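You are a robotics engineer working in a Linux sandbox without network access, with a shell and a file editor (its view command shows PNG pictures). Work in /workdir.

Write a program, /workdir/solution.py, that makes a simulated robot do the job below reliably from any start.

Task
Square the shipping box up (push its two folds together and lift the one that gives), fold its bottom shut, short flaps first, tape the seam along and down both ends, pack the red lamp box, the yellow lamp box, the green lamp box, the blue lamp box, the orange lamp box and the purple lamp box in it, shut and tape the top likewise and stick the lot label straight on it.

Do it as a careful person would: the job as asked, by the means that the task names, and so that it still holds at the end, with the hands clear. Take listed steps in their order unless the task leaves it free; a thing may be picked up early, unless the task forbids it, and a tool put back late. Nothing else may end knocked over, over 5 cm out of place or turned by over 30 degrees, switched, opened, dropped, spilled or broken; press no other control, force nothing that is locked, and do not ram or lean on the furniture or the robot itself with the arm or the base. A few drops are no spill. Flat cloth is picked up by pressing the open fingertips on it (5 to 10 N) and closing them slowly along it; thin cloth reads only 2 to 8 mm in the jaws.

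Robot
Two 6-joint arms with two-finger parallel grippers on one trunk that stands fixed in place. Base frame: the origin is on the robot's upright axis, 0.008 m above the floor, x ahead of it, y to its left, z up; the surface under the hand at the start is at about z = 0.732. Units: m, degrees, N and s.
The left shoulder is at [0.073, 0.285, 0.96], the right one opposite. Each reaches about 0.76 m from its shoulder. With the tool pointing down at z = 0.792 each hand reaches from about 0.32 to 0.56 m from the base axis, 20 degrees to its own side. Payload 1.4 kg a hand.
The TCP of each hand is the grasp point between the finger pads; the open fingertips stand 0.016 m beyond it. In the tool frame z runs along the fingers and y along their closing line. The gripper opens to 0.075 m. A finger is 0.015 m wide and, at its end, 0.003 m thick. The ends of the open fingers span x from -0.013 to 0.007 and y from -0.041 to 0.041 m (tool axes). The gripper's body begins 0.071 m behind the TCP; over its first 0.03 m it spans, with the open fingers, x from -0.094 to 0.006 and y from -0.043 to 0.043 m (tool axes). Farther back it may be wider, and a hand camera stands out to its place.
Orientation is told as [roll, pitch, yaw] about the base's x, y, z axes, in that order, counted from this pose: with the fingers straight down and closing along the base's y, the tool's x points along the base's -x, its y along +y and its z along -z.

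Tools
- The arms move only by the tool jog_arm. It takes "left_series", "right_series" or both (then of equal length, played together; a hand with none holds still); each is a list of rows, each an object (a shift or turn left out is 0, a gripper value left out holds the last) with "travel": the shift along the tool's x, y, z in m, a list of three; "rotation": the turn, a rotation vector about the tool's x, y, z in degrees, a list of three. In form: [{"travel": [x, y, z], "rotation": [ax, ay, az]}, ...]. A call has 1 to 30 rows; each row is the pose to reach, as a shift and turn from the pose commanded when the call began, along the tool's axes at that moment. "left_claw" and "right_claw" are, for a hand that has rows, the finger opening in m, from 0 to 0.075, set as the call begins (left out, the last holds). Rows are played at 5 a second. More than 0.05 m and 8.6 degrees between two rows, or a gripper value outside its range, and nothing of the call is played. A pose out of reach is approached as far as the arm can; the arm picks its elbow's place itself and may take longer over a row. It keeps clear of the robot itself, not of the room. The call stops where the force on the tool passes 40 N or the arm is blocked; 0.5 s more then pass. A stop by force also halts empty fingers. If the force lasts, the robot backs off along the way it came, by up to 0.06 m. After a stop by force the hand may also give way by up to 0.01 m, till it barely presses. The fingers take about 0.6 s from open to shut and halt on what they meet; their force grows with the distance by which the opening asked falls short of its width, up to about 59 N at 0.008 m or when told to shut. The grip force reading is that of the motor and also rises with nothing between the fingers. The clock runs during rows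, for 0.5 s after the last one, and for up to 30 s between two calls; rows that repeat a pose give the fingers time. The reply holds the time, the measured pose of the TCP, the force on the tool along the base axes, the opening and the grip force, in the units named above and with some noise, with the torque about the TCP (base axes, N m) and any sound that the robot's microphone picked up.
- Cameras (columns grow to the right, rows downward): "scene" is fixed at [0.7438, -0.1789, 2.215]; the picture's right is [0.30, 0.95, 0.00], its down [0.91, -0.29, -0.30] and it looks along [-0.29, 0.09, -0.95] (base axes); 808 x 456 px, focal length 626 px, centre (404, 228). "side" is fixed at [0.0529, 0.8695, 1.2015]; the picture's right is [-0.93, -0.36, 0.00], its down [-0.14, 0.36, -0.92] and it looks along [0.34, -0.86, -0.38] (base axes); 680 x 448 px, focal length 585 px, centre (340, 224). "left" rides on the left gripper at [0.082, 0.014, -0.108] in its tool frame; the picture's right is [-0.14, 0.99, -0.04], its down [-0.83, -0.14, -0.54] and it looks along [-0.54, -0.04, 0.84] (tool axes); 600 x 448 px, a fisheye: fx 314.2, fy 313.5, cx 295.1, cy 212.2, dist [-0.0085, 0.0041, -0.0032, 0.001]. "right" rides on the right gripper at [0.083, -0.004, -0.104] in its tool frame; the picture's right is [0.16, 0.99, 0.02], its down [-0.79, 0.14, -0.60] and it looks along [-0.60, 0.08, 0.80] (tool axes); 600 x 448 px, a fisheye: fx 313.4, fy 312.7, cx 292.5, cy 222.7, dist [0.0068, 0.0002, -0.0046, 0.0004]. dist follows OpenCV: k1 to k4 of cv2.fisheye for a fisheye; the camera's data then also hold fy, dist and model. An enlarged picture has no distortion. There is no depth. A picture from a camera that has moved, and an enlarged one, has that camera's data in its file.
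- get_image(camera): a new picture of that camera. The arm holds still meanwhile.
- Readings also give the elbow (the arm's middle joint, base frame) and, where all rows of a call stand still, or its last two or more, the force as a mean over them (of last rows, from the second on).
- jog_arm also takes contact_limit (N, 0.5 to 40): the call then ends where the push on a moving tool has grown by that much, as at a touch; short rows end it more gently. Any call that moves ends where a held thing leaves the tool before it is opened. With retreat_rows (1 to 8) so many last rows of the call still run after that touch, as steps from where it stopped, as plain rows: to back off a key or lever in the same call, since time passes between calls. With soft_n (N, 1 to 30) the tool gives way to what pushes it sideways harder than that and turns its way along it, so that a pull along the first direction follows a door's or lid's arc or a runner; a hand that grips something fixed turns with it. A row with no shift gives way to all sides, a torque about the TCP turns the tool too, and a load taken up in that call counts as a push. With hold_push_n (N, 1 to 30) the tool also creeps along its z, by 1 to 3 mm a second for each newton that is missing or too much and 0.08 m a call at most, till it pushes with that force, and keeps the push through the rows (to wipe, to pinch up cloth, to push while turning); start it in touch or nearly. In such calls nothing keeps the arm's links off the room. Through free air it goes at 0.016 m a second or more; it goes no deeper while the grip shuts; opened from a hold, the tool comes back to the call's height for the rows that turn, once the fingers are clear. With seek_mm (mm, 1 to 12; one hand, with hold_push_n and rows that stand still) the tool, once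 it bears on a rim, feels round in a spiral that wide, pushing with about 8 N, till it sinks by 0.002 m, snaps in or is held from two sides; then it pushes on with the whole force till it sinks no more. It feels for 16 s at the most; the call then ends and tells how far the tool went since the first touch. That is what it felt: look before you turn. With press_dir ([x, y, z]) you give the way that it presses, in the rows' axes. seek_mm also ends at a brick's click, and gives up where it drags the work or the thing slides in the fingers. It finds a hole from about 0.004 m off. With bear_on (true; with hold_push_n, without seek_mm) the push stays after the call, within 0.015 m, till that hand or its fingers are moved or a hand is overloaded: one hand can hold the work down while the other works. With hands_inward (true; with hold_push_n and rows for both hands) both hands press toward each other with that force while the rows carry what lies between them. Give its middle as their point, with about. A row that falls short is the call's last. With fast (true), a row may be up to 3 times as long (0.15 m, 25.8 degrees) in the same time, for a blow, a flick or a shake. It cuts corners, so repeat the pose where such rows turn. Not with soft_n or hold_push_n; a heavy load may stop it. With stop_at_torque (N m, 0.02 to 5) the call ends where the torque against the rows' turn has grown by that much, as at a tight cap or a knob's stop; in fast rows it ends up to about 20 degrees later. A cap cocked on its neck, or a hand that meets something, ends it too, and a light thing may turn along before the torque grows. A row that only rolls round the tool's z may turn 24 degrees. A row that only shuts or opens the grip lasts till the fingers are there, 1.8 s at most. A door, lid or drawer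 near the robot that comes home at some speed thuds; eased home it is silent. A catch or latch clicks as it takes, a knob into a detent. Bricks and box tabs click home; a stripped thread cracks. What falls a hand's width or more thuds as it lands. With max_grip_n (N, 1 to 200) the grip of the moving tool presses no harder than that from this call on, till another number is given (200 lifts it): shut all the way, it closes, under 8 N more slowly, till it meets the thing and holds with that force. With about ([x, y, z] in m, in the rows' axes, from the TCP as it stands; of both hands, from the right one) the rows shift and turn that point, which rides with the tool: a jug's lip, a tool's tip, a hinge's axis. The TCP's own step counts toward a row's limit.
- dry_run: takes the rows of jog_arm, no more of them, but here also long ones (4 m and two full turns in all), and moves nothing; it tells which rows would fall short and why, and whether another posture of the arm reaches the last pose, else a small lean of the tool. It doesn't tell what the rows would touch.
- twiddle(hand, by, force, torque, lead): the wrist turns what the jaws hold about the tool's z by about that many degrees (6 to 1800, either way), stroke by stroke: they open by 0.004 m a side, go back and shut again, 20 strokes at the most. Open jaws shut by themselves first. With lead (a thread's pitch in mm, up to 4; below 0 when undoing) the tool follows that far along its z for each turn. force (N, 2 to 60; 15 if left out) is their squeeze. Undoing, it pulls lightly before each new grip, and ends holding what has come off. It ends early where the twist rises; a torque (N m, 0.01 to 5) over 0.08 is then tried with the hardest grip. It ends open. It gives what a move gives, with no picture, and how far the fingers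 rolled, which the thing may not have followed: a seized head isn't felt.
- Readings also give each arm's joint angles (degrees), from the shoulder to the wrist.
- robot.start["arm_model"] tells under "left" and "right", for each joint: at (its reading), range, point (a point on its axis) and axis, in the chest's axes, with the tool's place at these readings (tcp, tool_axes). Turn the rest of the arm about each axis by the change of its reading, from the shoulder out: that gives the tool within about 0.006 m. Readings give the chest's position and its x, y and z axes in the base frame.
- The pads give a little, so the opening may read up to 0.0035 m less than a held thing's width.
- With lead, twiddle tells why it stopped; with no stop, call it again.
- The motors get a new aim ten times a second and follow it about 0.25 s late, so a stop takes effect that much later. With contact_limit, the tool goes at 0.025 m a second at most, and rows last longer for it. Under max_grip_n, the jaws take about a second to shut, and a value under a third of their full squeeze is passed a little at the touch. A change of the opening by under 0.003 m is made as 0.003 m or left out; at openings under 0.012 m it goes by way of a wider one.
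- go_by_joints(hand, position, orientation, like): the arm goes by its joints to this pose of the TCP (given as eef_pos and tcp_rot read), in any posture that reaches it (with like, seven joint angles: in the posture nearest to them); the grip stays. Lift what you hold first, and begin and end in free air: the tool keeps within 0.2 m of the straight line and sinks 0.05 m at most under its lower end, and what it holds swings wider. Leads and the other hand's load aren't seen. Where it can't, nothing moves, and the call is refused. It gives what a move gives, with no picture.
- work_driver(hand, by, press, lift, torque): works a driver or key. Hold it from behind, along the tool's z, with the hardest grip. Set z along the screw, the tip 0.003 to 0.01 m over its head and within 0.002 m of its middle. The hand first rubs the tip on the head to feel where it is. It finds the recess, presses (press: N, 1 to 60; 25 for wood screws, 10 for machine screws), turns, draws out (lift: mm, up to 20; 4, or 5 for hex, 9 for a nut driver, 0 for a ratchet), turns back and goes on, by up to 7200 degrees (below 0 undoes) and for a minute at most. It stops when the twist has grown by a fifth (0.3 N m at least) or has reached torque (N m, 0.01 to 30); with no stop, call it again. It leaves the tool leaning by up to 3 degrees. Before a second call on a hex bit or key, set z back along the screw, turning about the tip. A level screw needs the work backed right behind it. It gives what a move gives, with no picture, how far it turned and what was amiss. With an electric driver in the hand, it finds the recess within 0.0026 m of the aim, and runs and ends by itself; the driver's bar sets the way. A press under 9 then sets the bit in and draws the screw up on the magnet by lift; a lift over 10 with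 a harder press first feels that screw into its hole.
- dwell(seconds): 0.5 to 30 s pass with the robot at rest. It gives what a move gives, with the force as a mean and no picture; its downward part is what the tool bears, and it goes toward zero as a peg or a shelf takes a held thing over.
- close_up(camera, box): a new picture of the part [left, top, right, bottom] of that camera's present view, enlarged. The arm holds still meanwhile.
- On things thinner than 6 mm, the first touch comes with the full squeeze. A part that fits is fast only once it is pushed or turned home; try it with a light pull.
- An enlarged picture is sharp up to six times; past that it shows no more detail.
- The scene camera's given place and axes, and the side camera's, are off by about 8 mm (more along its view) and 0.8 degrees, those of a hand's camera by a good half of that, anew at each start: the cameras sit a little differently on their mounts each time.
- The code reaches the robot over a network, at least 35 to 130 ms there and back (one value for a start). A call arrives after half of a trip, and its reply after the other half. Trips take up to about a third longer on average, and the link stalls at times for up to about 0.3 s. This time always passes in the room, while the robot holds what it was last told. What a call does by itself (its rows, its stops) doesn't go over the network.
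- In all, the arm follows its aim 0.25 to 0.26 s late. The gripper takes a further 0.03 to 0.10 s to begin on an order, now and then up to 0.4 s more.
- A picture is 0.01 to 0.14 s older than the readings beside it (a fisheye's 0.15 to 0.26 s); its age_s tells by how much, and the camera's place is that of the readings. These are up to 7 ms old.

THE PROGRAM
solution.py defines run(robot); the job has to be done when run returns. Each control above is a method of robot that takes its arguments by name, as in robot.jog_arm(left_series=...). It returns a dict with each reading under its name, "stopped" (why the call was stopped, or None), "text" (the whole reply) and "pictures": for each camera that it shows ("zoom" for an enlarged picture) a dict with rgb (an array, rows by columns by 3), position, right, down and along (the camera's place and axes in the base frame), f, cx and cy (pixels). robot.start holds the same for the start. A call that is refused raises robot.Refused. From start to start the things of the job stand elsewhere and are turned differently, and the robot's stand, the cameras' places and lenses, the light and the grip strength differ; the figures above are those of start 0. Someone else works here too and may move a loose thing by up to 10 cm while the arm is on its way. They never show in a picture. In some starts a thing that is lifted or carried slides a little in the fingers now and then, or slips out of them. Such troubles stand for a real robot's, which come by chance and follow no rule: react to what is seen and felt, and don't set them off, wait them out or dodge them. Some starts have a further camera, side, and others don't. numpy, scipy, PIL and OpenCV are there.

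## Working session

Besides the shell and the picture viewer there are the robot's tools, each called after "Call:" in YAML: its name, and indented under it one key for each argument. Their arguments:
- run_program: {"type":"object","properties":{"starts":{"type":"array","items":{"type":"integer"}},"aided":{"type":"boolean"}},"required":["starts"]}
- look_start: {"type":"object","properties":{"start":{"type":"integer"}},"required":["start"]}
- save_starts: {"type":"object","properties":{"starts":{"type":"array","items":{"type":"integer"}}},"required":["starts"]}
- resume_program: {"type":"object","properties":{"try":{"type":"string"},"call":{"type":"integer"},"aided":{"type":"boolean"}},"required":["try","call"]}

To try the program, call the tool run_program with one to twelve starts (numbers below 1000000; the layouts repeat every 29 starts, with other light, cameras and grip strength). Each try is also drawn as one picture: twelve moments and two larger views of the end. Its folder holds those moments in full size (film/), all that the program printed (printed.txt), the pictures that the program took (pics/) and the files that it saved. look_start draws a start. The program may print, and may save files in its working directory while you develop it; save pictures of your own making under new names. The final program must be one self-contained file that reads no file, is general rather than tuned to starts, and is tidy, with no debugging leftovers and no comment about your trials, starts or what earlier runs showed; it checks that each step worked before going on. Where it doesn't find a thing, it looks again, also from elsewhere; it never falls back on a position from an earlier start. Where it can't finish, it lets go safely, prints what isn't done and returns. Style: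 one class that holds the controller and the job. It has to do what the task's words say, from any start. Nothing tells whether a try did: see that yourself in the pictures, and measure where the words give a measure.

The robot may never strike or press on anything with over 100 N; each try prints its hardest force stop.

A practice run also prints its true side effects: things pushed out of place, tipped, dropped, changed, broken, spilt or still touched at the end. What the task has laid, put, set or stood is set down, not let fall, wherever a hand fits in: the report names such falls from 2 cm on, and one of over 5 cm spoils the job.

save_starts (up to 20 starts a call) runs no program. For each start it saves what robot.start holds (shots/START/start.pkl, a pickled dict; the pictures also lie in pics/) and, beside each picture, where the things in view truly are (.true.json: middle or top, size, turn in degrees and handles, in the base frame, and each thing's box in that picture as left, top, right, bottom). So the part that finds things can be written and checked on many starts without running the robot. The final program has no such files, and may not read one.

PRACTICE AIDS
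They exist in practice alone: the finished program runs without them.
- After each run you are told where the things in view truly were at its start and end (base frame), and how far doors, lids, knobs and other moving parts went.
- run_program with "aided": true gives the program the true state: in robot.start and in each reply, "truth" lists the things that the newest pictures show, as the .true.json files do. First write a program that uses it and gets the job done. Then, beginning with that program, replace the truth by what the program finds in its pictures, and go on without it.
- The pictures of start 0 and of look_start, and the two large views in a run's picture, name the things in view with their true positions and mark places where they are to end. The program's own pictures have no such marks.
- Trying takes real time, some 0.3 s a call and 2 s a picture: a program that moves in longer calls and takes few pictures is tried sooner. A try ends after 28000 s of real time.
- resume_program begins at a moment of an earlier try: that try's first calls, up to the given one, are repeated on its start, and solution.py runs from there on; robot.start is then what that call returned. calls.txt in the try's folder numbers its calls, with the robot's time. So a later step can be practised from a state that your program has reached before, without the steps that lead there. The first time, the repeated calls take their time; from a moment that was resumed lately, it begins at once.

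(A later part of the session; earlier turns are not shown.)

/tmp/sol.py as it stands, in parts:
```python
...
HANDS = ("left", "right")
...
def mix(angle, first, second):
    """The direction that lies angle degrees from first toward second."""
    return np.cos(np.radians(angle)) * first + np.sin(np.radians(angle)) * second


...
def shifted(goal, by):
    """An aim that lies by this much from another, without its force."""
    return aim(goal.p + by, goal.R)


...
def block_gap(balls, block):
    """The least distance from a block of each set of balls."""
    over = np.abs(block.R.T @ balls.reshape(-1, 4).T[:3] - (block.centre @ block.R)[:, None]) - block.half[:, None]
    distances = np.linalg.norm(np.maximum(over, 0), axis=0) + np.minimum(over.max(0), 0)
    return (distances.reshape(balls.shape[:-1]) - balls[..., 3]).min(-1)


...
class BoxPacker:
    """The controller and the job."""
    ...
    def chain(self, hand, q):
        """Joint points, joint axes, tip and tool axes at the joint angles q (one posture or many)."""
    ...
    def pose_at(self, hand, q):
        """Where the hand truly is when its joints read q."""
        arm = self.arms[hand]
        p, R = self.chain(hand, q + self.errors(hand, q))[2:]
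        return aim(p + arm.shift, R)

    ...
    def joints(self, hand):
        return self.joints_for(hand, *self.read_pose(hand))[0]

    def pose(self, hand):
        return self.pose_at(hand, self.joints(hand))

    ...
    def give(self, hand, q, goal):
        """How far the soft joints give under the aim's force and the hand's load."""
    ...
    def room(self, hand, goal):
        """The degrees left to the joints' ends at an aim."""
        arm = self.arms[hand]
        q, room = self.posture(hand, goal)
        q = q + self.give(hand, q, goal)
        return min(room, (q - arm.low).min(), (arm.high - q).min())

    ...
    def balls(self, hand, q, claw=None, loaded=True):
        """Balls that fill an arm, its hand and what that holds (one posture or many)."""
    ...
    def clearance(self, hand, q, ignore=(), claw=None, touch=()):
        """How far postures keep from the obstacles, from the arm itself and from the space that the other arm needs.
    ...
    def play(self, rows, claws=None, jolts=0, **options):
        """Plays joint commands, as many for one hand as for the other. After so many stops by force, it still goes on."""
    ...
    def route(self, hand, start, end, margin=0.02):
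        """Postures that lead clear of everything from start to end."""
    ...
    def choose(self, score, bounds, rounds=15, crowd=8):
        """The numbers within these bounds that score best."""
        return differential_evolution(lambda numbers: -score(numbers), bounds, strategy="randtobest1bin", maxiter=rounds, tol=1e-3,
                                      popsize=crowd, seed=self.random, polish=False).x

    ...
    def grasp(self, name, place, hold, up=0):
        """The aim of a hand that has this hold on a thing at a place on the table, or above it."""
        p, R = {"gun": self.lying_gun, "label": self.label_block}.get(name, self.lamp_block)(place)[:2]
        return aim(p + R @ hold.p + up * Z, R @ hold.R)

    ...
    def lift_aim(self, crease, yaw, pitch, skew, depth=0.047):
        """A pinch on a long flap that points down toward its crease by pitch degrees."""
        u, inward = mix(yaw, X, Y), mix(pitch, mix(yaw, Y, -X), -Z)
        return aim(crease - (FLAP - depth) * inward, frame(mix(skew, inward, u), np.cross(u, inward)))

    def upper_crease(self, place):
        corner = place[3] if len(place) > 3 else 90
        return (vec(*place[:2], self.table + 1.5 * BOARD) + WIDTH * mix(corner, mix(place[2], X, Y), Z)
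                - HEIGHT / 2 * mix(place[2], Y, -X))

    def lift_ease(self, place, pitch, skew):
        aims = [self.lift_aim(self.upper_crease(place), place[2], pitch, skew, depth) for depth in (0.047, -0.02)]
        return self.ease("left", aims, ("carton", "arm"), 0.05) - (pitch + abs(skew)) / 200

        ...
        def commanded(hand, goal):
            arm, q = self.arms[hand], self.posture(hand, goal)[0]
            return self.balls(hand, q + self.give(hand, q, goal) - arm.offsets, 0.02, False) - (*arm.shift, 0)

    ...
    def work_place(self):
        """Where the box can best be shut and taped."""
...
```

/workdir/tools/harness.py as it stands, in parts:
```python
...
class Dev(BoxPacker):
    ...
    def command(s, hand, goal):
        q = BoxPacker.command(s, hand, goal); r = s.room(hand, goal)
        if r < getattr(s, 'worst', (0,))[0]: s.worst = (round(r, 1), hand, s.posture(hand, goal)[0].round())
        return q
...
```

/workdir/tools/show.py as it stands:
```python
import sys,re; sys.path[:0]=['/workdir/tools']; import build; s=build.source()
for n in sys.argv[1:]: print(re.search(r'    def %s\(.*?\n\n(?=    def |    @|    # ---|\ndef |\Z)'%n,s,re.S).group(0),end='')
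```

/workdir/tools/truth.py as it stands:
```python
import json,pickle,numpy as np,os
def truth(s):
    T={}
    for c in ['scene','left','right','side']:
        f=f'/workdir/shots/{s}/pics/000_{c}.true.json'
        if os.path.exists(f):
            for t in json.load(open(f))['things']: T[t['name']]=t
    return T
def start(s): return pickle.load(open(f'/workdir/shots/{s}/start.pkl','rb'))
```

```bash
cd /workdir; cat src/00_head.py src/10_kin.py; ls runs/123_start126 runs/123_start126/film
```

```text
"""Erects, packs, tapes and labels a shipping box with two soft arms.

Units are m, degrees and N. A hand's pose is that of the point between its fingertips.
The box's axes are u (along the seam, to the robot's right), a (across it, away from
the robot) and up.
"""
import itertools
from collections import namedtuple
from contextlib import suppress
from functools import partial
from types import SimpleNamespace

import cv2
import numpy as np
from scipy.optimize import differential_evolution, least_squares
from scipy.spatial.distance import cdist
from scipy.spatial.transform import Rotation

Aim = namedtuple("Aim", "p R force moment")
Block = namedtuple("Block", "centre R half")
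Flap = namedtuple("Flap", "crease outward along slope skew")

X, Y, Z = np.eye(3)
ZERO = np.zeros(3)
HANDS = ("left", "right")
OTHER = {"left": "right", "right": "left"}
SIDE = {"left": 1, "right": -1}

# The robot.
JOINTS = [0, 1, 3, 4, 5, 6]
STIFFNESS = np.array([80, 80, 80, 10, 10, 10])  # N m per radian
SAG = np.array([[0, 0.26, 0, 0, 0, 0], [0, 0.15, 0.15, 0, 0, 0], [0, 0.04, 0.04, 0.4, 0, 0]])  # under each level link
DOWN = np.diag([-1.0, 1.0, -1.0])
TIP = 0.016
OPEN = 0.075
FINGER_TAPER = 13
BENT_ELBOW = 24
MAP_CORNER, MAP_CELL = np.array([0, -1]), 0.005

# The things.
LENGTH, WIDTH, HEIGHT, FLAP, BOARD = 0.22, 0.15, 0.111, 0.075, 0.004
ON_FLAPS, ON_BOTTOM = 0.1875, 0.115  # the height of its rim
FOLDS = np.array([[-LENGTH / 2 - 0.001, 0], [LENGTH / 2 + WIDTH + 0.002, 0]])
SQUARING = np.array([0.42, 0.07, -88])  # where the two hands have the most room on the flat carton
LAMP_SIDE, LAMP_HEIGHT, LAMP_WEIGHT = 0.046, 0.085, 0.4
HUES = {"red": 0, "yellow": 51, "green": 133, "blue": 220, "orange": 27, "purple": 267}
SLOTS = [(along, across) for across in (0.046, -0.018) for along in (-0.068, 0.068, 0)]
LABEL, FEEDER = np.array([0.06, 0.09, 0]), np.array([0.12, 0.118, 0.075])
PAPER = np.array([1.08, 1.14, 1.3])  # its colour against that of the card
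GUN_HALF, GUN_WEIGHT, GUN_CENTRE = 0.029, 4.7, np.array([0.05, 0.01, 0])
HANDLE = Block(np.array([-0.064, 0, 0]), np.eye(3), np.array([0.064, 0.011, 0.016]))
HUB, ROLLER = np.array([0.059, 0.029, 0]), np.array([0.166, -0.037, 0])


def vec(*values):
    return np.array(values, float)


def unit(v):
    return v / np.linalg.norm(v, axis=-1, keepdims=True)


def mix(angle, first, second):
    """The direction that lies angle degrees from first toward second."""
    return np.cos(np.radians(angle)) * first + np.sin(np.radians(angle)) * second


def spin(rotation_vector):
    return Rotation.from_rotvec(np.array(rotation_vector, float), degrees=True).as_matrix()


def unspin(R):
    return Rotation.from_matrix(R).as_rotvec(degrees=True)


def frame(z, y):
    """Axes with this z and a y as near to the given one as can be."""
    z = unit(z)
    y = unit(y - z * (y @ z))
    return np.stack([np.cross(y, z), y, z], 1)


def wrap(angle, period=360):
    return (angle + period / 2) % period - period / 2


def heading(v):
    return np.degrees(np.arctan2(v[1], v[0]))


def angle_about(first, second, axis):
    return np.degrees(np.arctan2(np.cross(first, second) @ axis, first @ second))


def aim(p, R, force=ZERO, at=None):
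    """A pose of a hand, with the force that it exerts at its tip or at another point."""
    return Aim(p, R, force, ZERO if at is None else np.cross(at - p, force))


def shifted(goal, by):
    """An aim that lies by this much from another, without its force."""
    return aim(goal.p + by, goal.R)


def alike(first, second, distance=0.015, angle=12):
    return np.linalg.norm(first.p - second.p) < distance and np.linalg.norm(unspin(first.R @ second.R.T)) < angle


def title(name):
    return name + " lamp box" * (name in HUES)


def corners(block):
    signs = np.array(list(itertools.product((-1, 1), repeat=3)))
    return block.centre + signs * block.half @ block.R.T


def rod(start, end, radius):
    """Balls (x, y, z, radius) that fill a rod."""
    count = int(np.ceil(np.linalg.norm(np.subtract(end, start)) / max(0.012, radius))) + 1
    return np.c_[np.linspace(start, end, count), np.full(count, radius)]


def wire(blocks):
    """Small balls along the edges of blocks."""
    balls = []
    for block in blocks:
        ticks = [np.linspace(-1, 1, int(half / 0.012) + 2) if half > 0.003 else [0] for half in block.half]
        points = np.array([point for point in itertools.product(*ticks)
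                           if sum(abs(t) == 1 or len(line) == 1 for t, line in zip(point, ticks)) > 1])
        balls.append(np.c_[block.centre + points * block.half @ block.R.T, np.full(len(points), 0.002)])
    return np.vstack(balls)


def block_gap(balls, block):
    """The least distance from a block of each set of balls."""
    over = np.abs(block.R.T @ balls.reshape(-1, 4).T[:3] - (block.centre @ block.R)[:, None]) - block.half[:, None]
    distances = np.linalg.norm(np.maximum(over, 0), axis=0) + np.minimum(over.max(0), 0)
    return (distances.reshape(balls.shape[:-1]) - balls[..., 3]).min(-1)


def ball_gap(balls, others):
    """The least distance from the other balls of each set of balls."""
    distances = cdist(others[:, :3], balls.reshape(-1, 4)[:, :3])
    distances -= others[:, 3:]
    return (distances.min(0).reshape(balls.shape[:-1]) - balls[..., 3]).min(-1)


class BoxPacker:
    """The controller and the job."""

    def __init__(self, robot):
        self.robot = robot
        self.reply = robot.start
        self.random = np.random.default_rng(0)
        self.arms = {hand: self.read_arm(hand) for hand in HANDS}
        for hand, arm in self.arms.items():
            model = robot.start["arm_model"][hand]
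            axes = np.array(model["tool_axes"]).T
            tip = np.add(model["tcp"], robot.start["chest position"]) + TIP * axes[:, 2]
            arm.zero = arm.sign * (self.joints_for(hand, tip, axes)[0] - np.array(model["at"])[JOINTS])
            self.take_measured_as_commanded(hand)
        self.lenses = dict(robot.start["pictures"])
        self.camera_errors = {camera: np.zeros(6) for camera in self.lenses}
        self.mounts = {camera: self.mount_of(camera, picture) for camera, picture in self.lenses.items()}
        self.card = {}
        self.heard = []
        self.table = 0.74
        self.clutter = []
        self.inland = None
        self.places = {}
        self.home = None
        self.fallen = None
        self.fold_heights = itertools.cycle((0.01, 0.0115, 0.0085, 0.0105, 0.013))
        self.rim = ON_FLAPS
        self.flaps = 0, 0, 0, 0
        self.obstacles = {
            "robot": [Block(vec(0.02, 0, 0.84), np.eye(3), vec(0.135, 0.455, 0.035)),
                      Block(vec(-0.05, 0, 1.3), np.eye(3), vec(0.074, 0.074, 0.45))],
            "room": [Block(vec(0.8, 0, 0.42), np.eye(3), vec(0.6, 1, 0.42)),
                     Block(vec(1.1, 0, 0.5), np.eye(3), vec(0.5, 1, 0.5)),
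                     Block(vec(0, -1.12, 1), np.eye(3), vec(2, 0.5, 1))]}

    # ------------------------------------------------------------------ the arms' geometry

    def read_arm(self, hand):
        """Link lengths and joint ranges from the robot's own model of an arm."""
        model = self.robot.start["arm_model"][hand]
        chest = np.array(self.robot.start["chest position"])
        points, axes = np.array(model["point"])[JOINTS] + chest, unit(np.array(model["axis"])[JOINTS])
        tool = np.array(model["tool_axes"]).T
        wrist = points[5] + axes[5] * ((points[4] - points[5]) @ axes[5])
        links = np.diff([*points[1:4], wrist], axis=0)
        low, high = np.array(model["range"], float)[JOINTS].T
        low[2] = BENT_ELBOW
        return SimpleNamespace(
            base=vec(*points[0, :2], points[1, 2]), shoulder=np.linalg.norm((points[1] - points[0])[:2]),
            links=np.linalg.norm(np.cross(links, axes[1]), axis=1),
            wrist=tool.T @ (wrist - chest - model["tcp"]) - TIP * Z, low=low + 1.5, high=high - 1.5,
            sign=np.sign([axes[0, 2], 1, 1, 1, axes[4] @ np.cross(axes[1], links[2]), axes[5] @ tool[:, 2]]),
            zero=np.zeros(6), offsets=np.zeros(6), shift=ZERO, claw=OPEN, load=None)

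    def chain(self, hand, q):
        """Joint points, joint axes, tip and tool axes at the joint angles q (one posture or many)."""
        arm = self.arms[hand]
        g = np.moveaxis(arm.zero + arm.sign * q, -1, 0)[..., None]
        out, across = mix(g[0], X, Y), mix(g[0], Y, -X)
        points = [arm.base + 0 * out, arm.base + arm.shoulder * out]
        for length, pitch in zip(arm.links, np.cumsum(g[1:4], axis=0)):
            along = mix(pitch, out, -Z)
            points.append(points[-1] + length * along)
        fifth = np.cross(across, along)
        z = mix(g[4], along, np.cross(fifth, along))
        x = mix(g[5], fifth, np.cross(z, fifth))
        R = np.stack([x, np.cross(z, x), z], -1)
        axes = np.stack([Z + 0 * out, across, across, across, fifth, z], -2) * arm.sign[:, None]
        return np.stack(points + points[-1:], -2), axes, points[-1] - R @ arm.wrist, R

    def joints_for(self, hand, p, R):
        """The joint angles at which a pose is read, and the room left to the joints' ends."""
        arm = self.arms[hand]
        wrist = p + R @ arm.wrist - arm.base
        azimuth = heading(wrist)
        out, across, z = mix(azimuth, X, Y), mix(azimuth, Y, -X), R[:, 2]
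        along = unit(z - across * (z @ across))
        fifth = np.cross(across, along)
        upper, fore, last = arm.links
        reach = wrist - last * along - arm.shoulder * out
        span = np.linalg.norm(reach)
        rise = heading((reach @ out, reach[2]))
        first, second = (np.degrees(np.arccos(np.clip((a * a + span * span - b * b) / (2 * a * span), -1, 1)))
                         for a, b in ((upper, fore), (fore, upper)))
        pitches = np.diff([0, -rise - first, second - rise, heading((along @ out, -along[2]))])
        g = vec(azimuth, *pitches, angle_about(along, z, fifth), angle_about(fifth, R[:, 0], z))
        middle = (arm.low + arm.high) / 2
        q = middle + wrap(arm.sign * (g - arm.zero) - middle)
        return q, min((q - arm.low).min(), (arm.high - q).min()) + 500 * min(0, upper + fore - span)

    def errors(self, hand, q):
        """How far the joints truly stand from their readings: by their zero errors and by sagging."""
        arm = self.arms[hand]
        pitches = np.cumsum((arm.zero + arm.sign * q)[..., 1:4], -1)
        return arm.offsets + np.cos(np.radians(pitches)) @ SAG

    def posture(self, hand, pose):
        """Like joints_for, for a pose that the hand is truly to take."""
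        arm = self.arms[hand]
        q, room = self.joints_for(hand, pose[0] - arm.shift, pose[1])
        beyond = room - min((q - arm.low).min(), (arm.high - q).min())
        q = q - self.errors(hand, q)
        return q, min((q - arm.low).min(), (arm.high - q).min()) + beyond

    def pose_at(self, hand, q):
        """Where the hand truly is when its joints read q."""
        arm = self.arms[hand]
        p, R = self.chain(hand, q + self.errors(hand, q))[2:]
        return aim(p + arm.shift, R)

    def read_pose(self, hand):
        R = Rotation.from_euler("xyz", self.reply[hand + "_tcp_rot"], degrees=True).as_matrix() @ DOWN
        return self.reply[hand + "_eef_pos"] + TIP * R[:, 2], R

    def joints(self, hand):
        return self.joints_for(hand, *self.read_pose(hand))[0]

    def pose(self, hand):
        return self.pose_at(hand, self.joints(hand))

    def opening(self, hand):
        return self.reply[hand + "_gripper_width"]

    def give(self, hand, q, goal):
        """How far the soft joints give under the aim's force and the hand's load."""
        points, axes, p, R = self.chain(hand, q + self.arms[hand].offsets)
        moments = np.cross(p - points, goal.force) + goal.moment
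        load = self.arms[hand].load
        if load:
            moments += np.cross(p + R @ load.centre - points, load.weight * Z)
        return np.degrees((axes * moments).sum(1) / STIFFNESS)

    def command(self, hand, goal):
        """The joint command for an aim. Out of reach, the tool leans to keep its working point in place."""
        arm = self.arms[hand]
        q, _ = self.posture(hand, goal)
        give = self.give(hand, q, goal)
        low, high = np.maximum(arm.low, arm.low - give), np.minimum(arm.high, arm.high - give)
        if (q < low).any() or (q > high).any():
            def miss(trial):
                p, R = self.pose_at(hand, trial)[:2]
                point = arm.load.point if arm.load else ZERO
                return np.r_[1000 * (p - goal.p + (R - goal.R) @ point), 0.25 * unspin(R @ goal.R.T)]
            q = least_squares(miss, np.clip(q, low + 0.1, high - 0.1), bounds=(low, high), max_nfev=25).x
        return np.clip(q + self.give(hand, q, goal), arm.low, arm.high)

    def room(self, hand, goal):
        """The degrees left to the joints' ends at an aim."""
        arm = self.arms[hand]
        q, room = self.posture(hand, goal)
        q = q + self.give(hand, q, goal)
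        return min(room, (q - arm.low).min(), (arm.high - q).min())

    def leaned(self, hand, goal, axis, angles):
        """The aim with the tool turned about an axis by the first of these angles that leaves the joints room."""
        best, most = goal, -np.inf
        for angle in angles:
            trial = goal._replace(R=spin(angle * axis) @ goal.R)
            room = self.room(hand, trial)
            if room > most:
                best, most = trial, room
            if room > 9:
                break
        return best

    def balls(self, hand, q, claw=None, loaded=True):
        """Balls that fill an arm, its hand and what that holds (one posture or many)."""
        arm = self.arms[hand]
        half = (arm.claw if claw is None else claw) / 2
        parts = [rod((-0.044, 0, -0.186), (-0.044, 0, -0.116), 0.031), [(0.088, 0, -0.129, 0.022)],
                 rod((-0.02, 0, -0.141), (0.07, 0, -0.131), 0.008)]
        parts += [rod((x, -0.033, -0.096), (x, 0.033, -0.096), 0.011) for x in (-0.004, -0.044, -0.084)]
        for side in (-1, 1):
            outline = vec((0.003, half + 0.02, -0.082), (0.003, half + 0.0015, -0.002),
                          (-0.006, half + 0.0015, -0.002), (-0.048, half + 0.008, -0.053),
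                          (-0.092, half + 0.012, -0.075), (0.003, half + 0.02, -0.082)) * (1, side, 1)
            parts += [rod(start, end, 0.0025)[1:] for start, end in zip(outline, outline[1:])]
        parts = np.vstack(parts + ([arm.load.balls] if arm.load and loaded else []))
        points, axes, p, R = self.chain(hand, q + arm.offsets)
        shoulder, elbow, forearm, wrist = (points[..., i, :] for i in range(1, 5))
        crook = elbow + 0.074 * mix(43, unit(forearm - elbow), np.cross(unit(forearm - elbow), axes[..., 1, :]))
        motor = wrist + 0.068 * np.cross(unit(wrist - forearm), axes[..., 1, :])
        links = np.concatenate([[shoulder - 0.05 * Z], np.linspace(shoulder, elbow, 7), np.linspace(crook, forearm, 7),
                                np.linspace(wrist, motor, 3)])
        centres = np.concatenate([np.moveaxis(links, 0, -2), p[..., None, :] + parts[:, :3] @ np.swapaxes(R, -1, -2)], -2)
        radii = np.r_[[0.045] * 8, 0.064, [0.039] * 6, [0.028] * 3, parts[:, 3]]
        return np.concatenate([centres + arm.shift, np.broadcast_to(radii, centres.shape[:-1])[..., None]], -1)

    @staticmethod
    def on_map(field, points):
        cells = np.clip(np.round((points[..., :2] - MAP_CORNER) / MAP_CELL).astype(int), 0, np.array(field.shape) - 1)
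        return field[cells[..., 0], cells[..., 1]]

    def gap(self, balls, ignore=()):
        """How far sets of balls keep from the obstacles."""
        gaps = [block_gap(balls, block) for name, blocks in self.obstacles.items() if name not in ignore
                for block in blocks]
        for field, height in self.clutter:
            above = np.maximum(balls[..., 2] - self.table - height, 0)
            gaps.append((np.hypot(self.on_map(field, balls), above) - balls[..., 3]).min(-1))
        return np.min(gaps, 0)

    def clearance(self, hand, q, ignore=(), claw=None, touch=()):
        """How far postures keep from the obstacles, from the arm itself and from the space that the other arm needs.

        The fingers and what they hold may touch the obstacles named in touch.
        """
        balls = self.balls(hand, q, claw)
        apart = np.linalg.norm(balls[..., :8, None, :3] - balls[..., None, 18::2, :3], axis=-1)
        gaps = [self.gap(balls[..., 2:, :], (*ignore, *touch)),
                (apart - balls[..., :8, 3:] - balls[..., None, 18::2, 3]).min((-1, -2))]
        body = balls[..., balls.reshape(-1, *balls.shape[-2:])[0, :, 3] > 0.005, :]
        gaps += [block_gap(body, block) for name in touch for block in self.obstacles[name]]
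        if "arm" not in ignore:
            gaps.append(ball_gap(balls, self.balls(OTHER[hand], self.arms[OTHER[hand]].commanded)) - 0.02)
        return np.min(gaps, 0)

    def ease(self, hand, aims, ignore=(), claw=None, touch=("table",)):
        """How well a hand can take these aims: 1 with room to spare, below 0 where it can't."""
        room = min(self.room(hand, goal) for goal in aims)
        if room < -15:
            return room / 5
        gap = self.clearance(hand, np.array([self.posture(hand, goal)[0] for goal in aims]), ignore, claw, touch).min()
        return min(1, room / 8) / 2 + min(1, gap / 0.015) / 2 + min(0, room / 8, gap / 0.008)

    def ease_of_both(self, steps, ignore):
        return min(self.ease(hand, [aims[hand] for aims in steps], ("arm", *ignore), 0) for hand in HANDS)

runs/123_start126:
calls.txt
film
film.png
log.pkl
out.txt
pics
printed.txt
solution.py

runs/123_start126/film:
00_0s.png
01_16s.png
02_32s.png
03_56s.png
04_80s.png
05_106s.png
06_131s.png
07_183s.png
08_232s.png
09_308s.png
10_364s.png
11_458s.png
```

```bash
cd /workdir; sed -n 218,226p runs/123_start126/calls.txt | cut -c1-700; cat tools/off.py | head -120; cat tools/trace.py
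```

```text
218 442.1 s get_image
219 445.7 s jog_arm
220 452.4 s jog_arm
221 454.8 s jog_arm
222 456.1 s dwell
223 457.6 s jog_arm
"""offline access: from off import *; b,views=replay(run[,key])"""
import sys,os,glob,types; sys.path[:0]=['/workdir/tools']; import build,dev
os.makedirs('/tmp/dry',exist_ok=True); os.chdir('/tmp/dry')
_src=build.source()+open('/workdir/tools/harness.py').read(); open('/tmp/sol.py','w').write(_src); exec(compile(_src,'/tmp/sol.py','exec'))
def replay(run,key='end'):
    d,n,st=dev.getstate(run,key); b=Dev(SimpleNamespace(start={}),pickle.loads(zlib.decompress(st)))
    if not hasattr(b,"card"): b.card=dict.fromkeys(b.lenses,b.colours["card"])
    V=_unpack(pickle.load(open(d+'/log.pkl','rb'))['views'])
    F=sorted([f for f in glob.glob(d+'/pics/*.png') if '/000_' not in f],key=lambda f:int(f.split('/')[-1].split('_')[0]))[-len(V):]
    for v,f in zip(V,F):
        v.watched=getattr(v,'watched',v.camera); v.rgb=cv2.imread(f)[...,::-1].copy()
        if not hasattr(v,'postures'): c=Dev(SimpleNamespace(start={}),pickle.loads(zlib.decompress(dev.getstate(run,v.n)[2]))); v.postures=[(h,c.joints(h),.075) for h in HANDS]
    return b,V
def draw(b,v,solids,im=None,col=(0,0,255)):
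    im=v.rgb[...,::-1].copy() if im is None else im; _,w,n=b.outline(v,solids,3)
    for p in b.project(v,w@np.vstack(solids)): cv2.circle(im,tuple(np.round(p).astype(int).tolist()),1,col,-1)
    return im
def mont(ims,cols,size=None):
    size=size or ims[0].shape[1::-1]; ims=[cv2.resize(i if i.ndim==3 else cv2.cvtColor(np.uint8(127+127*i),cv2.COLOR_GRAY2BGR),size,interpolation=cv2.INTER_AREA) for i in ims]; ims+=[ims[0]*0]*(-len(ims)%cols)
    cv2.imwrite('/workdir/view/a.png',np.vstack([np.hstack(ims[i:i+cols]) for i in range(0,len(ims),cols)]))
import truth as T
def shot(n):
    """a packer on a saved start whose looks give the start pictures"""
    import dry2
    b=Dev(dry2.Fake(T.start(n))); b.truth=T.truth(n); b.table=min(t['foot_top_z'][0] for t in b.truth.values() if 'foot_top_z' in t)
    return b
def calibrated(run):
    b,V=replay(run); f=f'/tmp/cal_{run}.pkl'
    if not os.path.exists(f): b.flat,m=b.adjust(V[3:],b.flat); pickle.dump(b.state(),open(f,'wb'))
    b=Dev(SimpleNamespace(start={}),pickle.loads(zlib.decompress(pickle.load(open(f,'rb'))))); return b,V
def scene(n):
    """a surveyed packer for a saved start, on the kinematic stand-in"""
    b=shot(n); v=b.look('scene'); b.learn_card_colour(v); f=f'/workdir/shots/{n}/scene.pkl'; t=b.truth
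    if not os.path.exists(f):
        i=t['shipping box inside']; pl={'carton':vec(*(vec(*i['top'])+.049*mix(i['yaw']+90,X,Y))[:2],i['yaw'])}; A=[];B=[]
        def pair(p,q,z): 
            if p is not None and np.linalg.norm(p[:2]-q[:2])<.045: A.append(b.project(v,vec(*p[:2],z))); B.append(vec(*q[:2],z))
        pair(b.spot_carton(v,pl['carton'],.06),pl['carton'],b.table+.01)
        l=t['lot label']; pl['label']=vec(*l['centre'][:2],l['yaw'],.075); pair(b.spot_label(v,pl['label'],.06),pl['label'],b.table+.075)
        for k in HUES:
            l=t.get(k+' lamp box') or T.truth((n+29)%58).get(k+' lamp box') if n<11 or n>28 else t.get(k+' lamp box')
            if l: pl[k]=vec(*l['centre'][:2],l['yaw'],*l['size'][1:]); pair(b.spot_lamp(k,v,pl[k],.05),pl[k],b.table+pl[k][4])
        def r(x): b.camera_errors['scene']=x*(.008,.008,.015,.6,.6,.6); return np.r_[(b.project(v,np.array(B))-A).ravel(),x]
        r(least_squares(r,np.zeros(6),loss='soft_l1').x)
        g=b.spot_gun(v,vec(.46,.33,0),.28)
        if n==12: g=replay('076_start12')[0].places['gun']
        if n==23: c,V=calibrated('075_start23'); g=c.spot_gun(V[1],vec(.46,.33,0),.28)
        if g is None: sh=lambda p:b.gun_faces(*b.lying_gun(p)); g=b.search(v,b.hue_likeness(v,'blue'),sh,vec(.46,.33,0),.28,np.arange(-90,90,3))[0]
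        pl['gun']=g; pickle.dump((b.camera_errors['scene'],pl),open(f,'wb'))
    b.camera_errors['scene'],pl=pickle.load(open(f,'rb'))
    for k,p in pl.items(): b.note(k,p)
    b.map_table([v]); b.top_view=b.sample(v.rgb,b.project(v,b.patch(vec(.5,0,b.table),.4,.75,.0038)))[::-1,::-1,::-1].copy()
    for h in HANDS: b.stand_back(h)
    return b
def plot(b,blocks,col=(0,0,255),im=None):
    im=b.top_view if im is None else im
    for k in blocks: c=corners(k); cv2.polylines(im,[cv2.convexHull(np.int32(np.c_[.75-c[:,1],.9-c[:,0]]/.0038))],True,col)
    return im
def label(im,t): cv2.putText(im,str(t),(3,im.shape[0]-5),0,.42,(255,255,255)); return im
def pretend(b):
    """stand-in that finds things where it believes them to be, and logs the worst room and gap of all moves"""
    b.locate=lambda name,hand,*a,**k:b.places[name]; b.things_moved=lambda:False; b.expect=b.follow_box=b.peek=b.mark=lambda *a,**k:None; b.seat=lambda *a:np.zeros(6); b.roller_miss=lambda:ZERO; b.aligned_strokes=lambda:b.tape_strokes(b.arms['left'].load.hold); b.unroll=lambda w:b.work(w,.006) or 5; b.look=lambda *a:None; b.log=[]; mv=b.move; fo=b.fold; b.short=b.peek; b.fold=lambda *a:fo(*a) or True; ro=b.roll_on_wall; b.roll_on_wall=lambda *a:ro(*a) or True
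    def move(ways,*a,**k):
        rows=b.between(ways,.02,8); mv(ways,*a,**k); f=[f for f in traceback.extract_stack() if f.filename=='/tmp/sol.py' and f.name not in('move_both','work','fold','unroll','roll_on_wall')][-1]; who=(__import__('re').findall(r'strokes(\.\w+)',f.line)+[f.name])[0]
        Q={h:np.array([b.posture(h,g)[0] for g in rows[h]]) for h in ways}
        for h in ways:
            room=min(b.room(h,g) for g in rows[h]); B=b.balls(h,Q[h])[:,2:]
            gaps={n:min(block_gap(B,x).min() for x in bl) for n,bl in b.obstacles.items() if n not in('carton','box','table')}
            gaps['clutter']=b.gap(B,list(b.obstacles)).min(); o=OTHER[h]; C=[b.command(h,g) for g in rows[h]]
            gaps['arm']=min(ball_gap(b.balls(h,q,None,False),b.balls(o,b.command(o,rows[o][i]) if o in ways else b.arms[o].commanded,None,False)) for i,q in enumerate(C))-.02
            gaps['load']=min(ball_gap(b.balls(h,q),b.balls(o,Q[o][i] if o in ways else b.posture(o,b.arms[o].goal)[0])) for i,q in enumerate(Q[h]))
            gaps['table']=block_gap(B,b.obstacles['table'][0]).min()+.012
            n=min(gaps,key=gaps.get); b.log.append((who,h,room,n,gaps[n]))
    b.move=move; b.opening=lambda h:getattr(b,'W',0.021); return b
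def issues(b,skip=()):
    o={}
    for who,h,room,n,g in b.log:
        if room<0: k=f'{who}/{h[0]}/room'; o[k]=min(o.get(k,0),round(room))
        if g<.004 and (who,n) not in skip: k=f'{who}/{h[0]}/{n}'; o[k]=min(o.get(k,9),round(g*1000))
    return ' '.join(f'{k}:{v}' for k,v in o.items())
def squared(n,fresh=False):
    """a stand-in packer after the squaring"""
    import dry2
    f=f'/workdir/shots/{n}/squared.pkl'; b=pretend(scene(n))
    if fresh or not os.path.exists(f):
        b.crack_open=lambda p:1; b.spot_carton=lambda v,g,r:g; b.home=b.places['gun']; b.shift_gun(b.parking_place()); b.square_up(); pickle.dump((b.places,b.home),open(f,'wb'))
    pl,b.home=pickle.load(open(f,'rb'))
    for k,p in pl.items(): b.note(k,p)
    b.log=[]; return b
unpack=_unpack
import sys; sys.path.insert(0,'/workdir/tools')
from off import *
import pickle,warnings; warnings.simplefilter('ignore')
run,a,z=sys.argv[1],int(sys.argv[2]),int(sys.argv[3])
S=pickle.load(open(f'/workdir/runs/{run}/log.pkl','rb'))['states']
for k in sorted(k for k in S if isinstance(k,int) and a<=k<=z):
    b=Dev(SimpleNamespace(start={}),pickle.loads(zlib.decompress(S[k])))
    print(k,b.places.get('box',b.places.get('carton')).round(3),*[f"{h[0]}: {(1000*(b.pose(h).p-b.table*Z)).round()} miss {(1000*(b.pose(h).p-b.arms[h].goal.p)).round()} ff {b.arms[h].goal.force.round()} F {np.round(b.reply[h+'_ft_force'])}" for h in HANDS])
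```

View /workdir/runs/123_start126/film/11_458s.png

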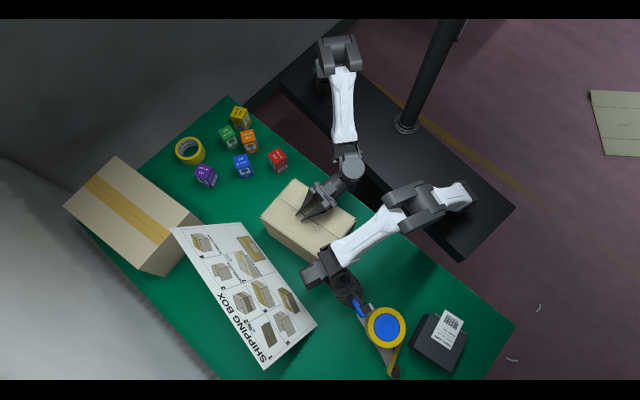

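```bash
cd /workdir; cat tools/harness.py | head -150; cat > /tmp/c40.py <<'E'
import sys; sys.path.insert(0,'/workdir/tools')
from off import *
run='123_start126'
S=pickle.load(open(f'/workdir/runs/{run}/log.pkl','rb'))['states']
b=Dev(SimpleNamespace(start={}),pickle.loads(zlib.decompress(S[219])))
print(b.joints('left').round(), b.places)
load=b.arms['left'].load
goal=b.grasp('gun',b.places['gun'],load.hold,.04)
end=b.command('left',goal); sag=b.give('left',end,goal)
print(end.round(), b.room('left',goal))
way=BoxPacker.route(b,'left',b.joints('left'),end-sag)
print(np.round(way))
q=np.vstack([np.linspace(a,c,12) for a,c in zip([b.joints('left')]+way,way)])
B=b.balls('left',q)[:,2:]
for n,bl in b.obstacles.items(): print(n,(1000*np.min([block_gap(B,x) for x in bl],0)).round())
print((1000*b.pose_at('left',q).p).round())
for k in (213,215,223):
    c=Dev(SimpleNamespace(start={}),pickle.loads(zlib.decompress(S[k]))); print(k,c.joints('left').round())
E
./py /tmp/c40.py
```

```text
# ======================================================================= dev harness
import pickle, base64, zlib, traceback, time
np.set_printoptions(precision=4, suppress=True, linewidth=190)
_out = open('out.txt', 'w')
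def P(*a): print(*a, file=_out, flush=True)
def _pack(o):
    if isinstance(o, Aim): return ('__Aim', tuple(o))
    if isinstance(o, Block): return ('__Block', tuple(o))
    if isinstance(o, SimpleNamespace): return ('__NS', _pack(vars(o)))
    if isinstance(o, dict): return {k: _pack(v) for k, v in o.items()}
    if isinstance(o, (list, tuple)): return type(o)(_pack(v) for v in o)
    return o
def _unpack(o):
    if isinstance(o, tuple) and len(o) == 2 and isinstance(o[0], str) and o[0].startswith('__'):
        return Aim(*o[1]) if o[0] == '__Aim' else Block(*o[1]) if o[0] == '__Block' else SimpleNamespace(**_unpack(o[1]))
    if isinstance(o, dict): return {k: _unpack(v) for k, v in o.items()}
    if isinstance(o, (list, tuple)): return type(o)(_unpack(v) for v in o)
    return o
class Halt(BaseException): pass
class Dev(BoxPacker):
    def __init__(s, robot, state=None):
        s.views = []; s.states = {}; s.truth = {t['name']: t for t in robot.start.get('truth', [])}; s.fresh = {}; s.n = 0
        if state: s.__dict__.update(_unpack(state)); s.robot = robot
        else: BoxPacker.__init__(s, robot)
        for k in HUES:
            if k in s.places and len(s.places[k]) == 5: s.places[k] = np.r_[s.places[k], 0]
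        for l in s.lenses.values():
            if 'shape' in l: l['rgb'] = np.zeros(l['shape'], np.uint8)
    def state(s):
        d = {k: v for k, v in vars(s).items() if k not in ('robot', 'views', 'states') and not callable(v)}
        d['reply'] = {k: v for k, v in s.reply.items() if k not in ('pictures', 'truth')}
        d['lenses'] = {c: dict({k: v for k, v in l.items() if k != 'rgb'}, shape=l['rgb'].shape) for c, l in s.lenses.items()}
        return zlib.compress(pickle.dumps(_pack(d)))
    def note(s, k, p): return BoxPacker.note(s, k, np.r_[p, 0] if k in HUES and len(p) == 5 else p)
    def mark(s, tag=''):
        s.states[s.n] = s.state()
        if tag: P(f'\n== [{s.n}] t={s.reply.get("clock")} {tag}'); s.states[tag] = s.n
    def call(s, tool, **k):
        s.n += 1
        try: r = BoxPacker.call(s, tool, **k)
        except s.robot.Refused as e: P(f'[{s.n}] REFUSED', tool, str(e)[:150]); raise
        if 'truth' in r: s.fresh = {t['name']: t for t in r['truth']}; s.truth.update(s.fresh)
        for l in r['text'].split('\n'):
            if any(w in l for w in ('stopped', 'out of reach', 'leant')) or ('heard' in l and l.strip('heard: rip,')): P(f'[{s.n}] !!', l[:170])
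        return r
    def look(s, *a, **k):
        v = BoxPacker.look(s, *a, **k); v.n = s.n
        s.views.append(_pack(SimpleNamespace(**{k: x for k, x in vars(v).items() if k != 'rgb'}, truth=s.fresh))); s.mark()
        return v
    def command(s, hand, goal):
        q = BoxPacker.command(s, hand, goal); r = s.room(hand, goal)
        if r < getattr(s, 'worst', (0,))[0]: s.worst = (round(r, 1), hand, s.posture(hand, goal)[0].round())
        return q
    def move(s, *a, **k):
        s.worst = (0,); BoxPacker.move(s, *a, **k); s.mark()
        if s.worst[0] < -2: P(f'[{s.n}] reach', *s.worst)
    def travel(s, *a, **k):
        s.worst = (0,); BoxPacker.travel(s, *a, **k); s.mark()
        if s.worst[0] < -2: P(f'[{s.n}] reach (travel)', *s.worst)
    def unroll(s, ways):
        n = len(s.heard); r = BoxPacker.unroll(s, ways); p = s.pose('left')
        x = (p.p + p.R @ s.arms['left'].load.point - s.on_box(aim(ZERO, DOWN)).p) @ spin(s.places['box'][2] * Z)
        print(' %d%s' % (round(x[2] * 1000), ''.join(h[0].upper() for h in s.heard[n:])), end='', file=_out); return r
    def short(s, tag=''):
        t = s.fresh; b = t.get('shipping box', {})
        P(f'  [{s.n}] {tag} T:', b.get('centre'), b.get('yaw'), b.get('tilt'), 'in', t.get('shipping box inside', {}).get('top'), 'th', [v['now'] for k, v in t.items() if 'wall' in k][:2],
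          ' '.join(k[13] + k.split()[3][0] + '=' + str(int(v['now'])) for k, v in sorted(t.items()) if 'flap' in k))
    def peek(s, tag='', at=None, size=0.16, camera='side'):
        at = vec(0.44, 0.03, 0.85) if at is None else at
        s.look(camera if camera in s.lenses else 'scene', corners(Block(at, np.eye(3), np.full(3, size)))); s.short(tag)
    def dump(s): pickle.dump(dict(views=s.views, states=s.states), open('log.pkl', 'wb'))
def run(robot):
    s = Dev(robot, STATE and pickle.loads(zlib.decompress(base64.b64decode(STATE))))
    try: main(s)
    except BaseException: P('ABORT', traceback.format_exc()[-900:])
    s.mark('end'); s.dump()
def _peek_ends(s):
    if not PEEK_ENDS: return
    for h in HANDS:
        pts = np.array([s.on_box(aim(vec(-SIDE[h] * .114, a, z), DOWN)).p for a in (-.05, .05) for z in (-.09, 0)])
        for q in s.viewpoints(h, pts - .035 * Z, 1, .22, -.8 * SIDE[h] * mix(s.places['box'][2], X, Y)):
            s.travel(h, s.pose_at(h, q), OPEN); s.look(h, pts); P('ENDPIC', s.n)
        s.stand_back(h)
Dev.peek_ends = _peek_ends; PEEK_ENDS = False
[-18. -21. 100.  42.  68.  24.] {'carton': array([  0.3931,   0.0911, -90.0458,  93.811 ]), 'gun': array([ 0.4832,  0.3525, 84.4689]), 'label': array([  0.3366,   0.5358, -75.908 ,   0.075 ]), 'red': array([ 0.3461, -0.2168, 83.1758,  0.0468,  0.085 ,  0.    ]), 'yellow': array([ 0.3408, -0.4435, 31.0729,  0.0465,  0.085 ,  0.    ]), 'green': array([ 0.4193, -0.4024, 79.4109,  0.0463,  0.085 ,  0.    ]), 'blue': array([ 0.4493, -0.2812, 65.3429,  0.0463,  0.085 ,  0.    ]), 'orange': array([ 0.3732, -0.3441, 62.8449,  0.0465,  0.085 ,  0.    ]), 'purple': array([ 0.5676, -0.3389, 30.0321,  0.0463,  0.085 ,  0.    ]), 'box': array([  0.4355,   0.0485, -77.341 ,  87.8101])}
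[ 15.  52.  81.  55. 128. -84.] 31.062514165268098
[[ -18.  -17.   82.   49.   66.   26.]
 [  16.   13.   64.   84.  142. -104.]
 [  15.   53.   82.   54.  122.  -84.]]
robot [80. 80. 80. 80. 81. 81. 81. 81. 81. 81. 81. 81. 81. 82. 82. 83. 83. 83. 83. 83. 83. 83. 82. 82. 82. 81. 80. 79. 78. 77. 75. 74. 72. 70. 68. 66.]
room [818. 818. 817. 817. 816. 816. 815. 815. 814. 814. 813. 812. 812. 837. 869. 902. 909. 908. 900. 889. 867. 845. 822. 798. 798. 790. 783. 777. 771. 768. 765. 763. 762. 763. 764. 767.]
label [300. 305. 311. 316. 321. 327. 327. 326. 326. 326. 326. 326. 326. 300. 250. 211. 183. 188. 222. 245. 270. 309. 317. 317. 317. 316. 314. 286. 255. 222. 188. 153. 119.  90.  71.  63.]
feeder [277. 283. 288. 294. 300. 306. 311. 317. 323. 328. 334. 337. 337. 281. 234. 195. 174. 188. 222. 240. 268. 308. 327. 326. 326. 325. 309. 276. 243. 208. 171. 132.  95.  59.  31.  26.]
green [613. 615. 616. 618. 620. 622. 624. 625. 627. 629. 631. 633. 633. 667. 678. 698. 728. 738. 736. 735. 732. 727. 721. 707. 707. 687. 667. 648. 630. 613. 597. 584. 572. 561. 553. 547.]
blue [499. 501. 503. 505. 507. 509. 511. 514. 516. 519. 521. 523. 523. 555. 570. 585. 611. 636. 650. 648. 635. 624. 618. 604. 604. 580. 558. 537. 518. 500. 485. 468. 452. 439. 428. 420.]
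orange [552. 554. 556. 558. 560. 562. 565. 567. 569. 571. 574. 576. 576. 610. 621. 640. 669. 668. 666. 664. 662. 660. 657. 655. 655. 638. 618. 598. 580. 563. 547. 532. 520. 509. 501. 495.]
purple [578. 580. 581. 582. 584. 586. 587. 589. 591. 593. 595. 597. 597. 629. 637. 655. 686. 707. 731. 717. 703. 695. 685. 665. 665. 639. 615. 592. 571. 550. 529. 511. 495. 482. 473. 467.]
table [249. 257. 265. 265. 265. 265. 265. 265. 265. 265. 264. 264. 264. 264. 260. 243. 244. 261. 260. 259. 258. 257. 256. 255. 255. 253. 251. 249. 247. 245. 214. 179. 144. 109.  74.  39.]
yellow [647. 648. 650. 652. 654. 656. 657. 659. 661. 663. 665. 667. 667. 700. 710. 732. 751. 749. 748. 746. 744. 742. 739. 737. 737. 718. 700. 682. 666. 651. 637. 624. 614. 605. 598. 593.]
red [439. 441. 444. 447. 450. 453. 456. 459. 462. 466. 469. 472. 472. 499. 519. 532. 549. 547. 546. 544. 542. 539. 537. 534. 534. 532. 521. 501. 481. 463. 446. 430. 414. 401. 390. 382.]
box [ 90.  95. 101. 106. 112. 118. 124. 130. 136. 142. 148. 154. 154. 150. 180. 189. 200. 230. 251. 274. 278. 272. 260. 252. 252. 221. 187. 154. 121.  91.  66.  43.  24.  21.   4.  -9.]
[[ 395.  329. 1169.]
 [ 396.  329. 1176.]
 [ 397.  328. 1184.]
 [ 397.  328. 1192.]
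 [ 398.  328. 1199.]
 [ 398.  327. 1207.]
 [ 399.  327. 1214.]
 [ 399.  326. 1222.]
 [ 399.  326. 1229.]
 [ 399.  325. 1236.]
 [ 399.  325. 1243.]
 [ 399.  324. 1250.]
 [ 399.  324. 1250.]
 [ 407.  335. 1227.]
 [ 412.  346. 1206.]
 [ 415.  357. 1188.]
 [ 416.  368. 1174.]
 [ 416.  377. 1165.]
 [ 417.  384. 1161.]
 [ 419.  389. 1162.]
 [ 423.  390. 1166.]
 [ 429.  387. 1173.]
 [ 437.  379. 1182.]
 [ 447.  367. 1191.]
 [ 447.  367. 1191.]
 [ 465.  360. 1157.]
 [ 481.  353. 1121.]
 [ 493.  348. 1085.]
 [ 503.  343. 1047.]
 [ 509.  339. 1008.]
 [ 512.  336.  969.]
 [ 512.  333.  930.]
 [ 509.  331.  891.]
 [ 502.  329.  853.]
 [ 493.  328.  815.]
 [ 480.  328.  778.]]
213 [ 12.  51.  83.  53. 118. -87.]
215 [-15. -26. 107.  35.  72.  26.]
223 [ 15.  51.  82.  55. 118. -84.]/tmp/c40.py:5: DeprecationWarning: Pickle, copy, and deepcopy support will be removed from itertools in Python 3.14.
  b=Dev(SimpleNamespace(start={}),pickle.loads(zlib.decompress(S[219])))
/tmp/c40.py:18: DeprecationWarning: Pickle, copy, and deepcopy support will be removed from itertools in Python 3.14.
  c=Dev(SimpleNamespace(start={}),pickle.loads(zlib.decompress(S[k]))); print(k,c.joints('left').round())
```

```bash
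cd /workdir; tail -22 runs/123_start169/out.txt; ./py tools/show.py stand_up approach; cat > /tmp/c41.py <<'E'
import sys; sys.path.insert(0,'/workdir/tools')
from off import *
import warnings; warnings.simplefilter('ignore')
run='123_start169'
S=pickle.load(open(f'/workdir/runs/{run}/log.pkl','rb'))['states']
for k in sorted(k for k in S if isinstance(k,int) and k>115):
    c=Dev(SimpleNamespace(start={}),pickle.loads(zlib.decompress(S[k]))); print(k,[(c.joints(h).round(), c.arms[h].commanded.round(), c.pose(h).p.round(3)) for h in HANDS])
E
./py /tmp/c41.py
```

```text
   done: square the box up cpu 17
[124] !! left hand out of reach, approached as far as the arm can: row 11 (row 11: the arm can't take that pose from this posture; short by 0.021 m and 5.0 degrees)
ABORT , in main
    t=time.process_time(); s.see_through(step); s.done=i+1; s.mark(f's{i+1}'); P('   done:',what,'cpu',round(time.process_time()-t))
                           ~~~~~~~~~~~~~^^^^^^
  File "solution.py", line 2084, in see_through
    return step()
  File "solution.py", line 1462, in stand_up
    self.travel("left", shifted(pinch, -0.075 * mix(yaw, Y, -X)), 0.05)
    ~~~~~~~~~~~^^^^^^^^^^^^^^^^^^^^^^^^^^^^^^^^^^^^^^^^^^^^^^^^^^^^^^^^
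  File "solution.py", line 2174, in travel
    s.worst = (0,); BoxPacker.travel(s, *a, **k); s.mark()
                    ~~~~~~~~~~~~~~~~^^^^^^^^^^^^
  File "solution.py", line 545, in travel
    self.play({hand: way}, None if claw is None else {hand: claw})
    ~~~~~~~~~^^^^^^^^^^^^^^^^^^^^^^^^^^^^^^^^^^^^^^^^^^^^^^^^^^^^^
  File "solution.py", line 442, in play
    raise RuntimeError("a pose was out of reach")
RuntimeError: a pose was out of reach


== [125] t=251.5 end
    def stand_up(self):
        """Takes the lying carton by a bottom flap and stands it on its top flaps."""
        place, target = self.places["carton"], self.work_place()
        pitch, skew = self.choose(lambda angles: self.lift_ease(place, *angles), [(5, 25), (12, 22)])
        crease, yaw = self.upper_crease(place), place[2]
        pinch = self.lift_aim(crease, yaw, pitch, skew)
        self.travel("left", shifted(pinch, -0.075 * mix(yaw, Y, -X)), 0.05)
        self.move({"left": [pinch]})
        self.grip("left", 0)
        a = mix(target[2], Y, -X)
        edge = vec(*target[:2], self.table + 0.011) - 0.06 * a
        arc = [self.lift_aim(edge + 0.241 * mix(angle + 39.5, -a, Z), target[2], 66, skew) for angle in (63, 72, 82, 92)]
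        self.move({"left": [self.lift_aim(crease + 0.11 * Z, yaw, 50, skew), shifted(arc[0], 0.02 * Z)]}, 0.012)
        self.peek("carried")
        self.move({"left": arc[:1]}, 0.004)
        self.peek("set")
        self.grip("left", 0.035)
        self.move({"left": arc[1:]}, 0.008)
        self.move({"left": [shifted(arc[-1], 0.07 * Z - 0.01 * a)]})
        del self.obstacles["carton"]
        self.note("box", target)
        self.stand_back("left")
        P(target)
        self.locate("box", "left")

    def approach(self, name, aims_at, claw=0, near=False):
        """Brings hands to the aims for a thing's place, and looks again till the thing is still in that place."""
        for attempt in range(5):
            before = self.places[name]
            goals = aims_at(before)
            for hand, goal in goals.items():
                self.travel(hand, goal, claw)
            place = self.locate(name, hand, near=near)
            new = aims_at(place)
            if all(alike(goals[hand], new[hand]) for hand in goals) or attempt and np.linalg.norm((place - before)[:2]) < 0.015:
                for hand in goals:
                    if not alike(self.pose(hand), new[hand]):
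                        self.travel(hand, new[hand], claw)
                return place
        raise RuntimeError(f"the {title(name)} doesn't stay in its place")

117 [(array([  1.,  11., 115.,  32.,  53.,  23.]), array([  2.,  11., 114.,  29.,  48.,  24.]), array([0.4  , 0.173, 0.91 ])), (array([24., 48., 62., 52., 44., 16.]), array([26., 48., 62., 51., 41., 17.]), array([0.452, 0.023, 0.901]))]
119 [(array([ -6.,  29., 127.,   8.,  60.,  12.]), array([ -5.,  30., 127.,   8.,  60.,  12.]), array([0.385, 0.236, 0.757])), (array([25., 49., 62., 52., 42., 16.]), array([26., 49., 62., 51., 43., 16.]), array([0.441, 0.038, 0.901]))]
120 [(array([-10.,  25., 127.,  18.,  61.,   7.]), array([-10.,  24., 127.,  18.,  62.,   7.]), array([0.371, 0.265, 0.776])), (array([20., 48., 57., 61., 42., 10.]), array([20., 49., 57., 61., 42., 10.]), array([ 0.455, -0.006,  0.919]))]
121 [(array([-30., -25., 110.,  75.,  90.,   0.]), array([-30., -25., 110.,  75.,  90.,   0.]), array([0.228, 0.401, 1.024])), (array([20., 48., 57., 61., 42., 10.]), array([20., 49., 57., 61., 42., 10.]), array([ 0.455, -0.005,  0.919]))]
122 [(array([-30., -25., 110.,  75.,  90.,   0.]), array([-30., -25., 110.,  75.,  90.,   0.]), array([0.228, 0.401, 1.024])), (array([ 16., -25., 110.,  75.,  90.,   1.]), array([ 15., -25., 110.,  75.,  90.,  -0.]), array([ 0.248, -0.254,  1.022]))]
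123 [(array([-30., -25., 110.,  75.,  90.,   0.]), array([-30., -25., 110.,  75.,  90.,   0.]), array([0.228, 0.401, 1.024])), (array([ 16., -25., 110.,  75.,  90.,   1.]), array([ 15., -25., 110.,  75.,  90.,  -0.]), array([ 0.248, -0.254,  1.022]))]
125 [(array([ 18., -53.,  95.,  56., 135.,  -5.]), array([ 18., -53.,  95.,  56., 135.,  -5.]), array([0.214, 0.391, 1.269])), (array([ 15., -25., 110.,  75.,  90.,   0.]), array([ 15., -25., 110.,  75.,  90.,  -0.]), array([ 0.248, -0.255,  1.022]))]
```

```bash
cd /workdir; cat > /tmp/c41.py <<'E'
import sys; sys.path.insert(0,'/workdir/tools')
from off import *
import warnings; warnings.simplefilter('ignore')
run='123_start169'
S=pickle.load(open(f'/workdir/runs/{run}/log.pkl','rb'))['states']
b=Dev(SimpleNamespace(start={}),pickle.loads(zlib.decompress(S[123])))
self=b
place, target = self.places["carton"], self.work_place()
pitch, skew = self.choose(lambda angles: self.lift_ease(place, *angles), [(5, 25), (12, 22)])
crease, yaw = self.upper_crease(place), place[2]
pinch = self.lift_aim(crease, yaw, pitch, skew)
goal=shifted(pinch, -0.075 * mix(yaw, Y, -X)); b.arms['left'].claw=.05
end=b.command('left',goal)
way=b.route('left',b.joints('left'),end); print(b.joints('left'),np.round(way), b.arms['left'].low, b.arms['left'].high)
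q=np.vstack([np.linspace(a,c,12) for a,c in zip([b.joints('left')]+way,way)])
wrist = self.chain('left', q)[0][..., 4, :] - self.arms['left'].base
print((wrist * mix(q[..., :1], X, Y)).sum(-1).round(3))
print(b.clearance('left',q).round(3))
def call(tool,**k):
    print(tool,len(k['left_series'])); raise SystemExit
b.call=call
b.play({'left':way})
E
./py /tmp/c41.py
```

```text
[-29.7961 -24.8638 110.2036  74.6644  89.7706   0.4732] [[ 60. -84.  80.  35. 174. -13.]
 [ 84.  18. 142.  -1. 169. -22.]] [-146.5  -86.5   25.5  -86.5    3.5 -116.5] [171.5 116.5 173.5  86.5 176.5 116.5]
[ 0.088  0.11   0.111  0.092  0.057  0.016 -0.021 -0.044 -0.042 -0.01   0.05   0.134  0.134  0.106  0.064  0.01  -0.051 -0.113 -0.17  -0.219 -0.255 -0.274 -0.277 -0.263]
[0.044 0.059 0.075 0.076 0.073 0.07  0.067 0.063 0.06  0.056 0.052 0.048 0.048 0.055 0.061 0.068 0.073 0.078 0.064 0.055 0.043 0.035 0.027 0.006]
jog_arm 30
```

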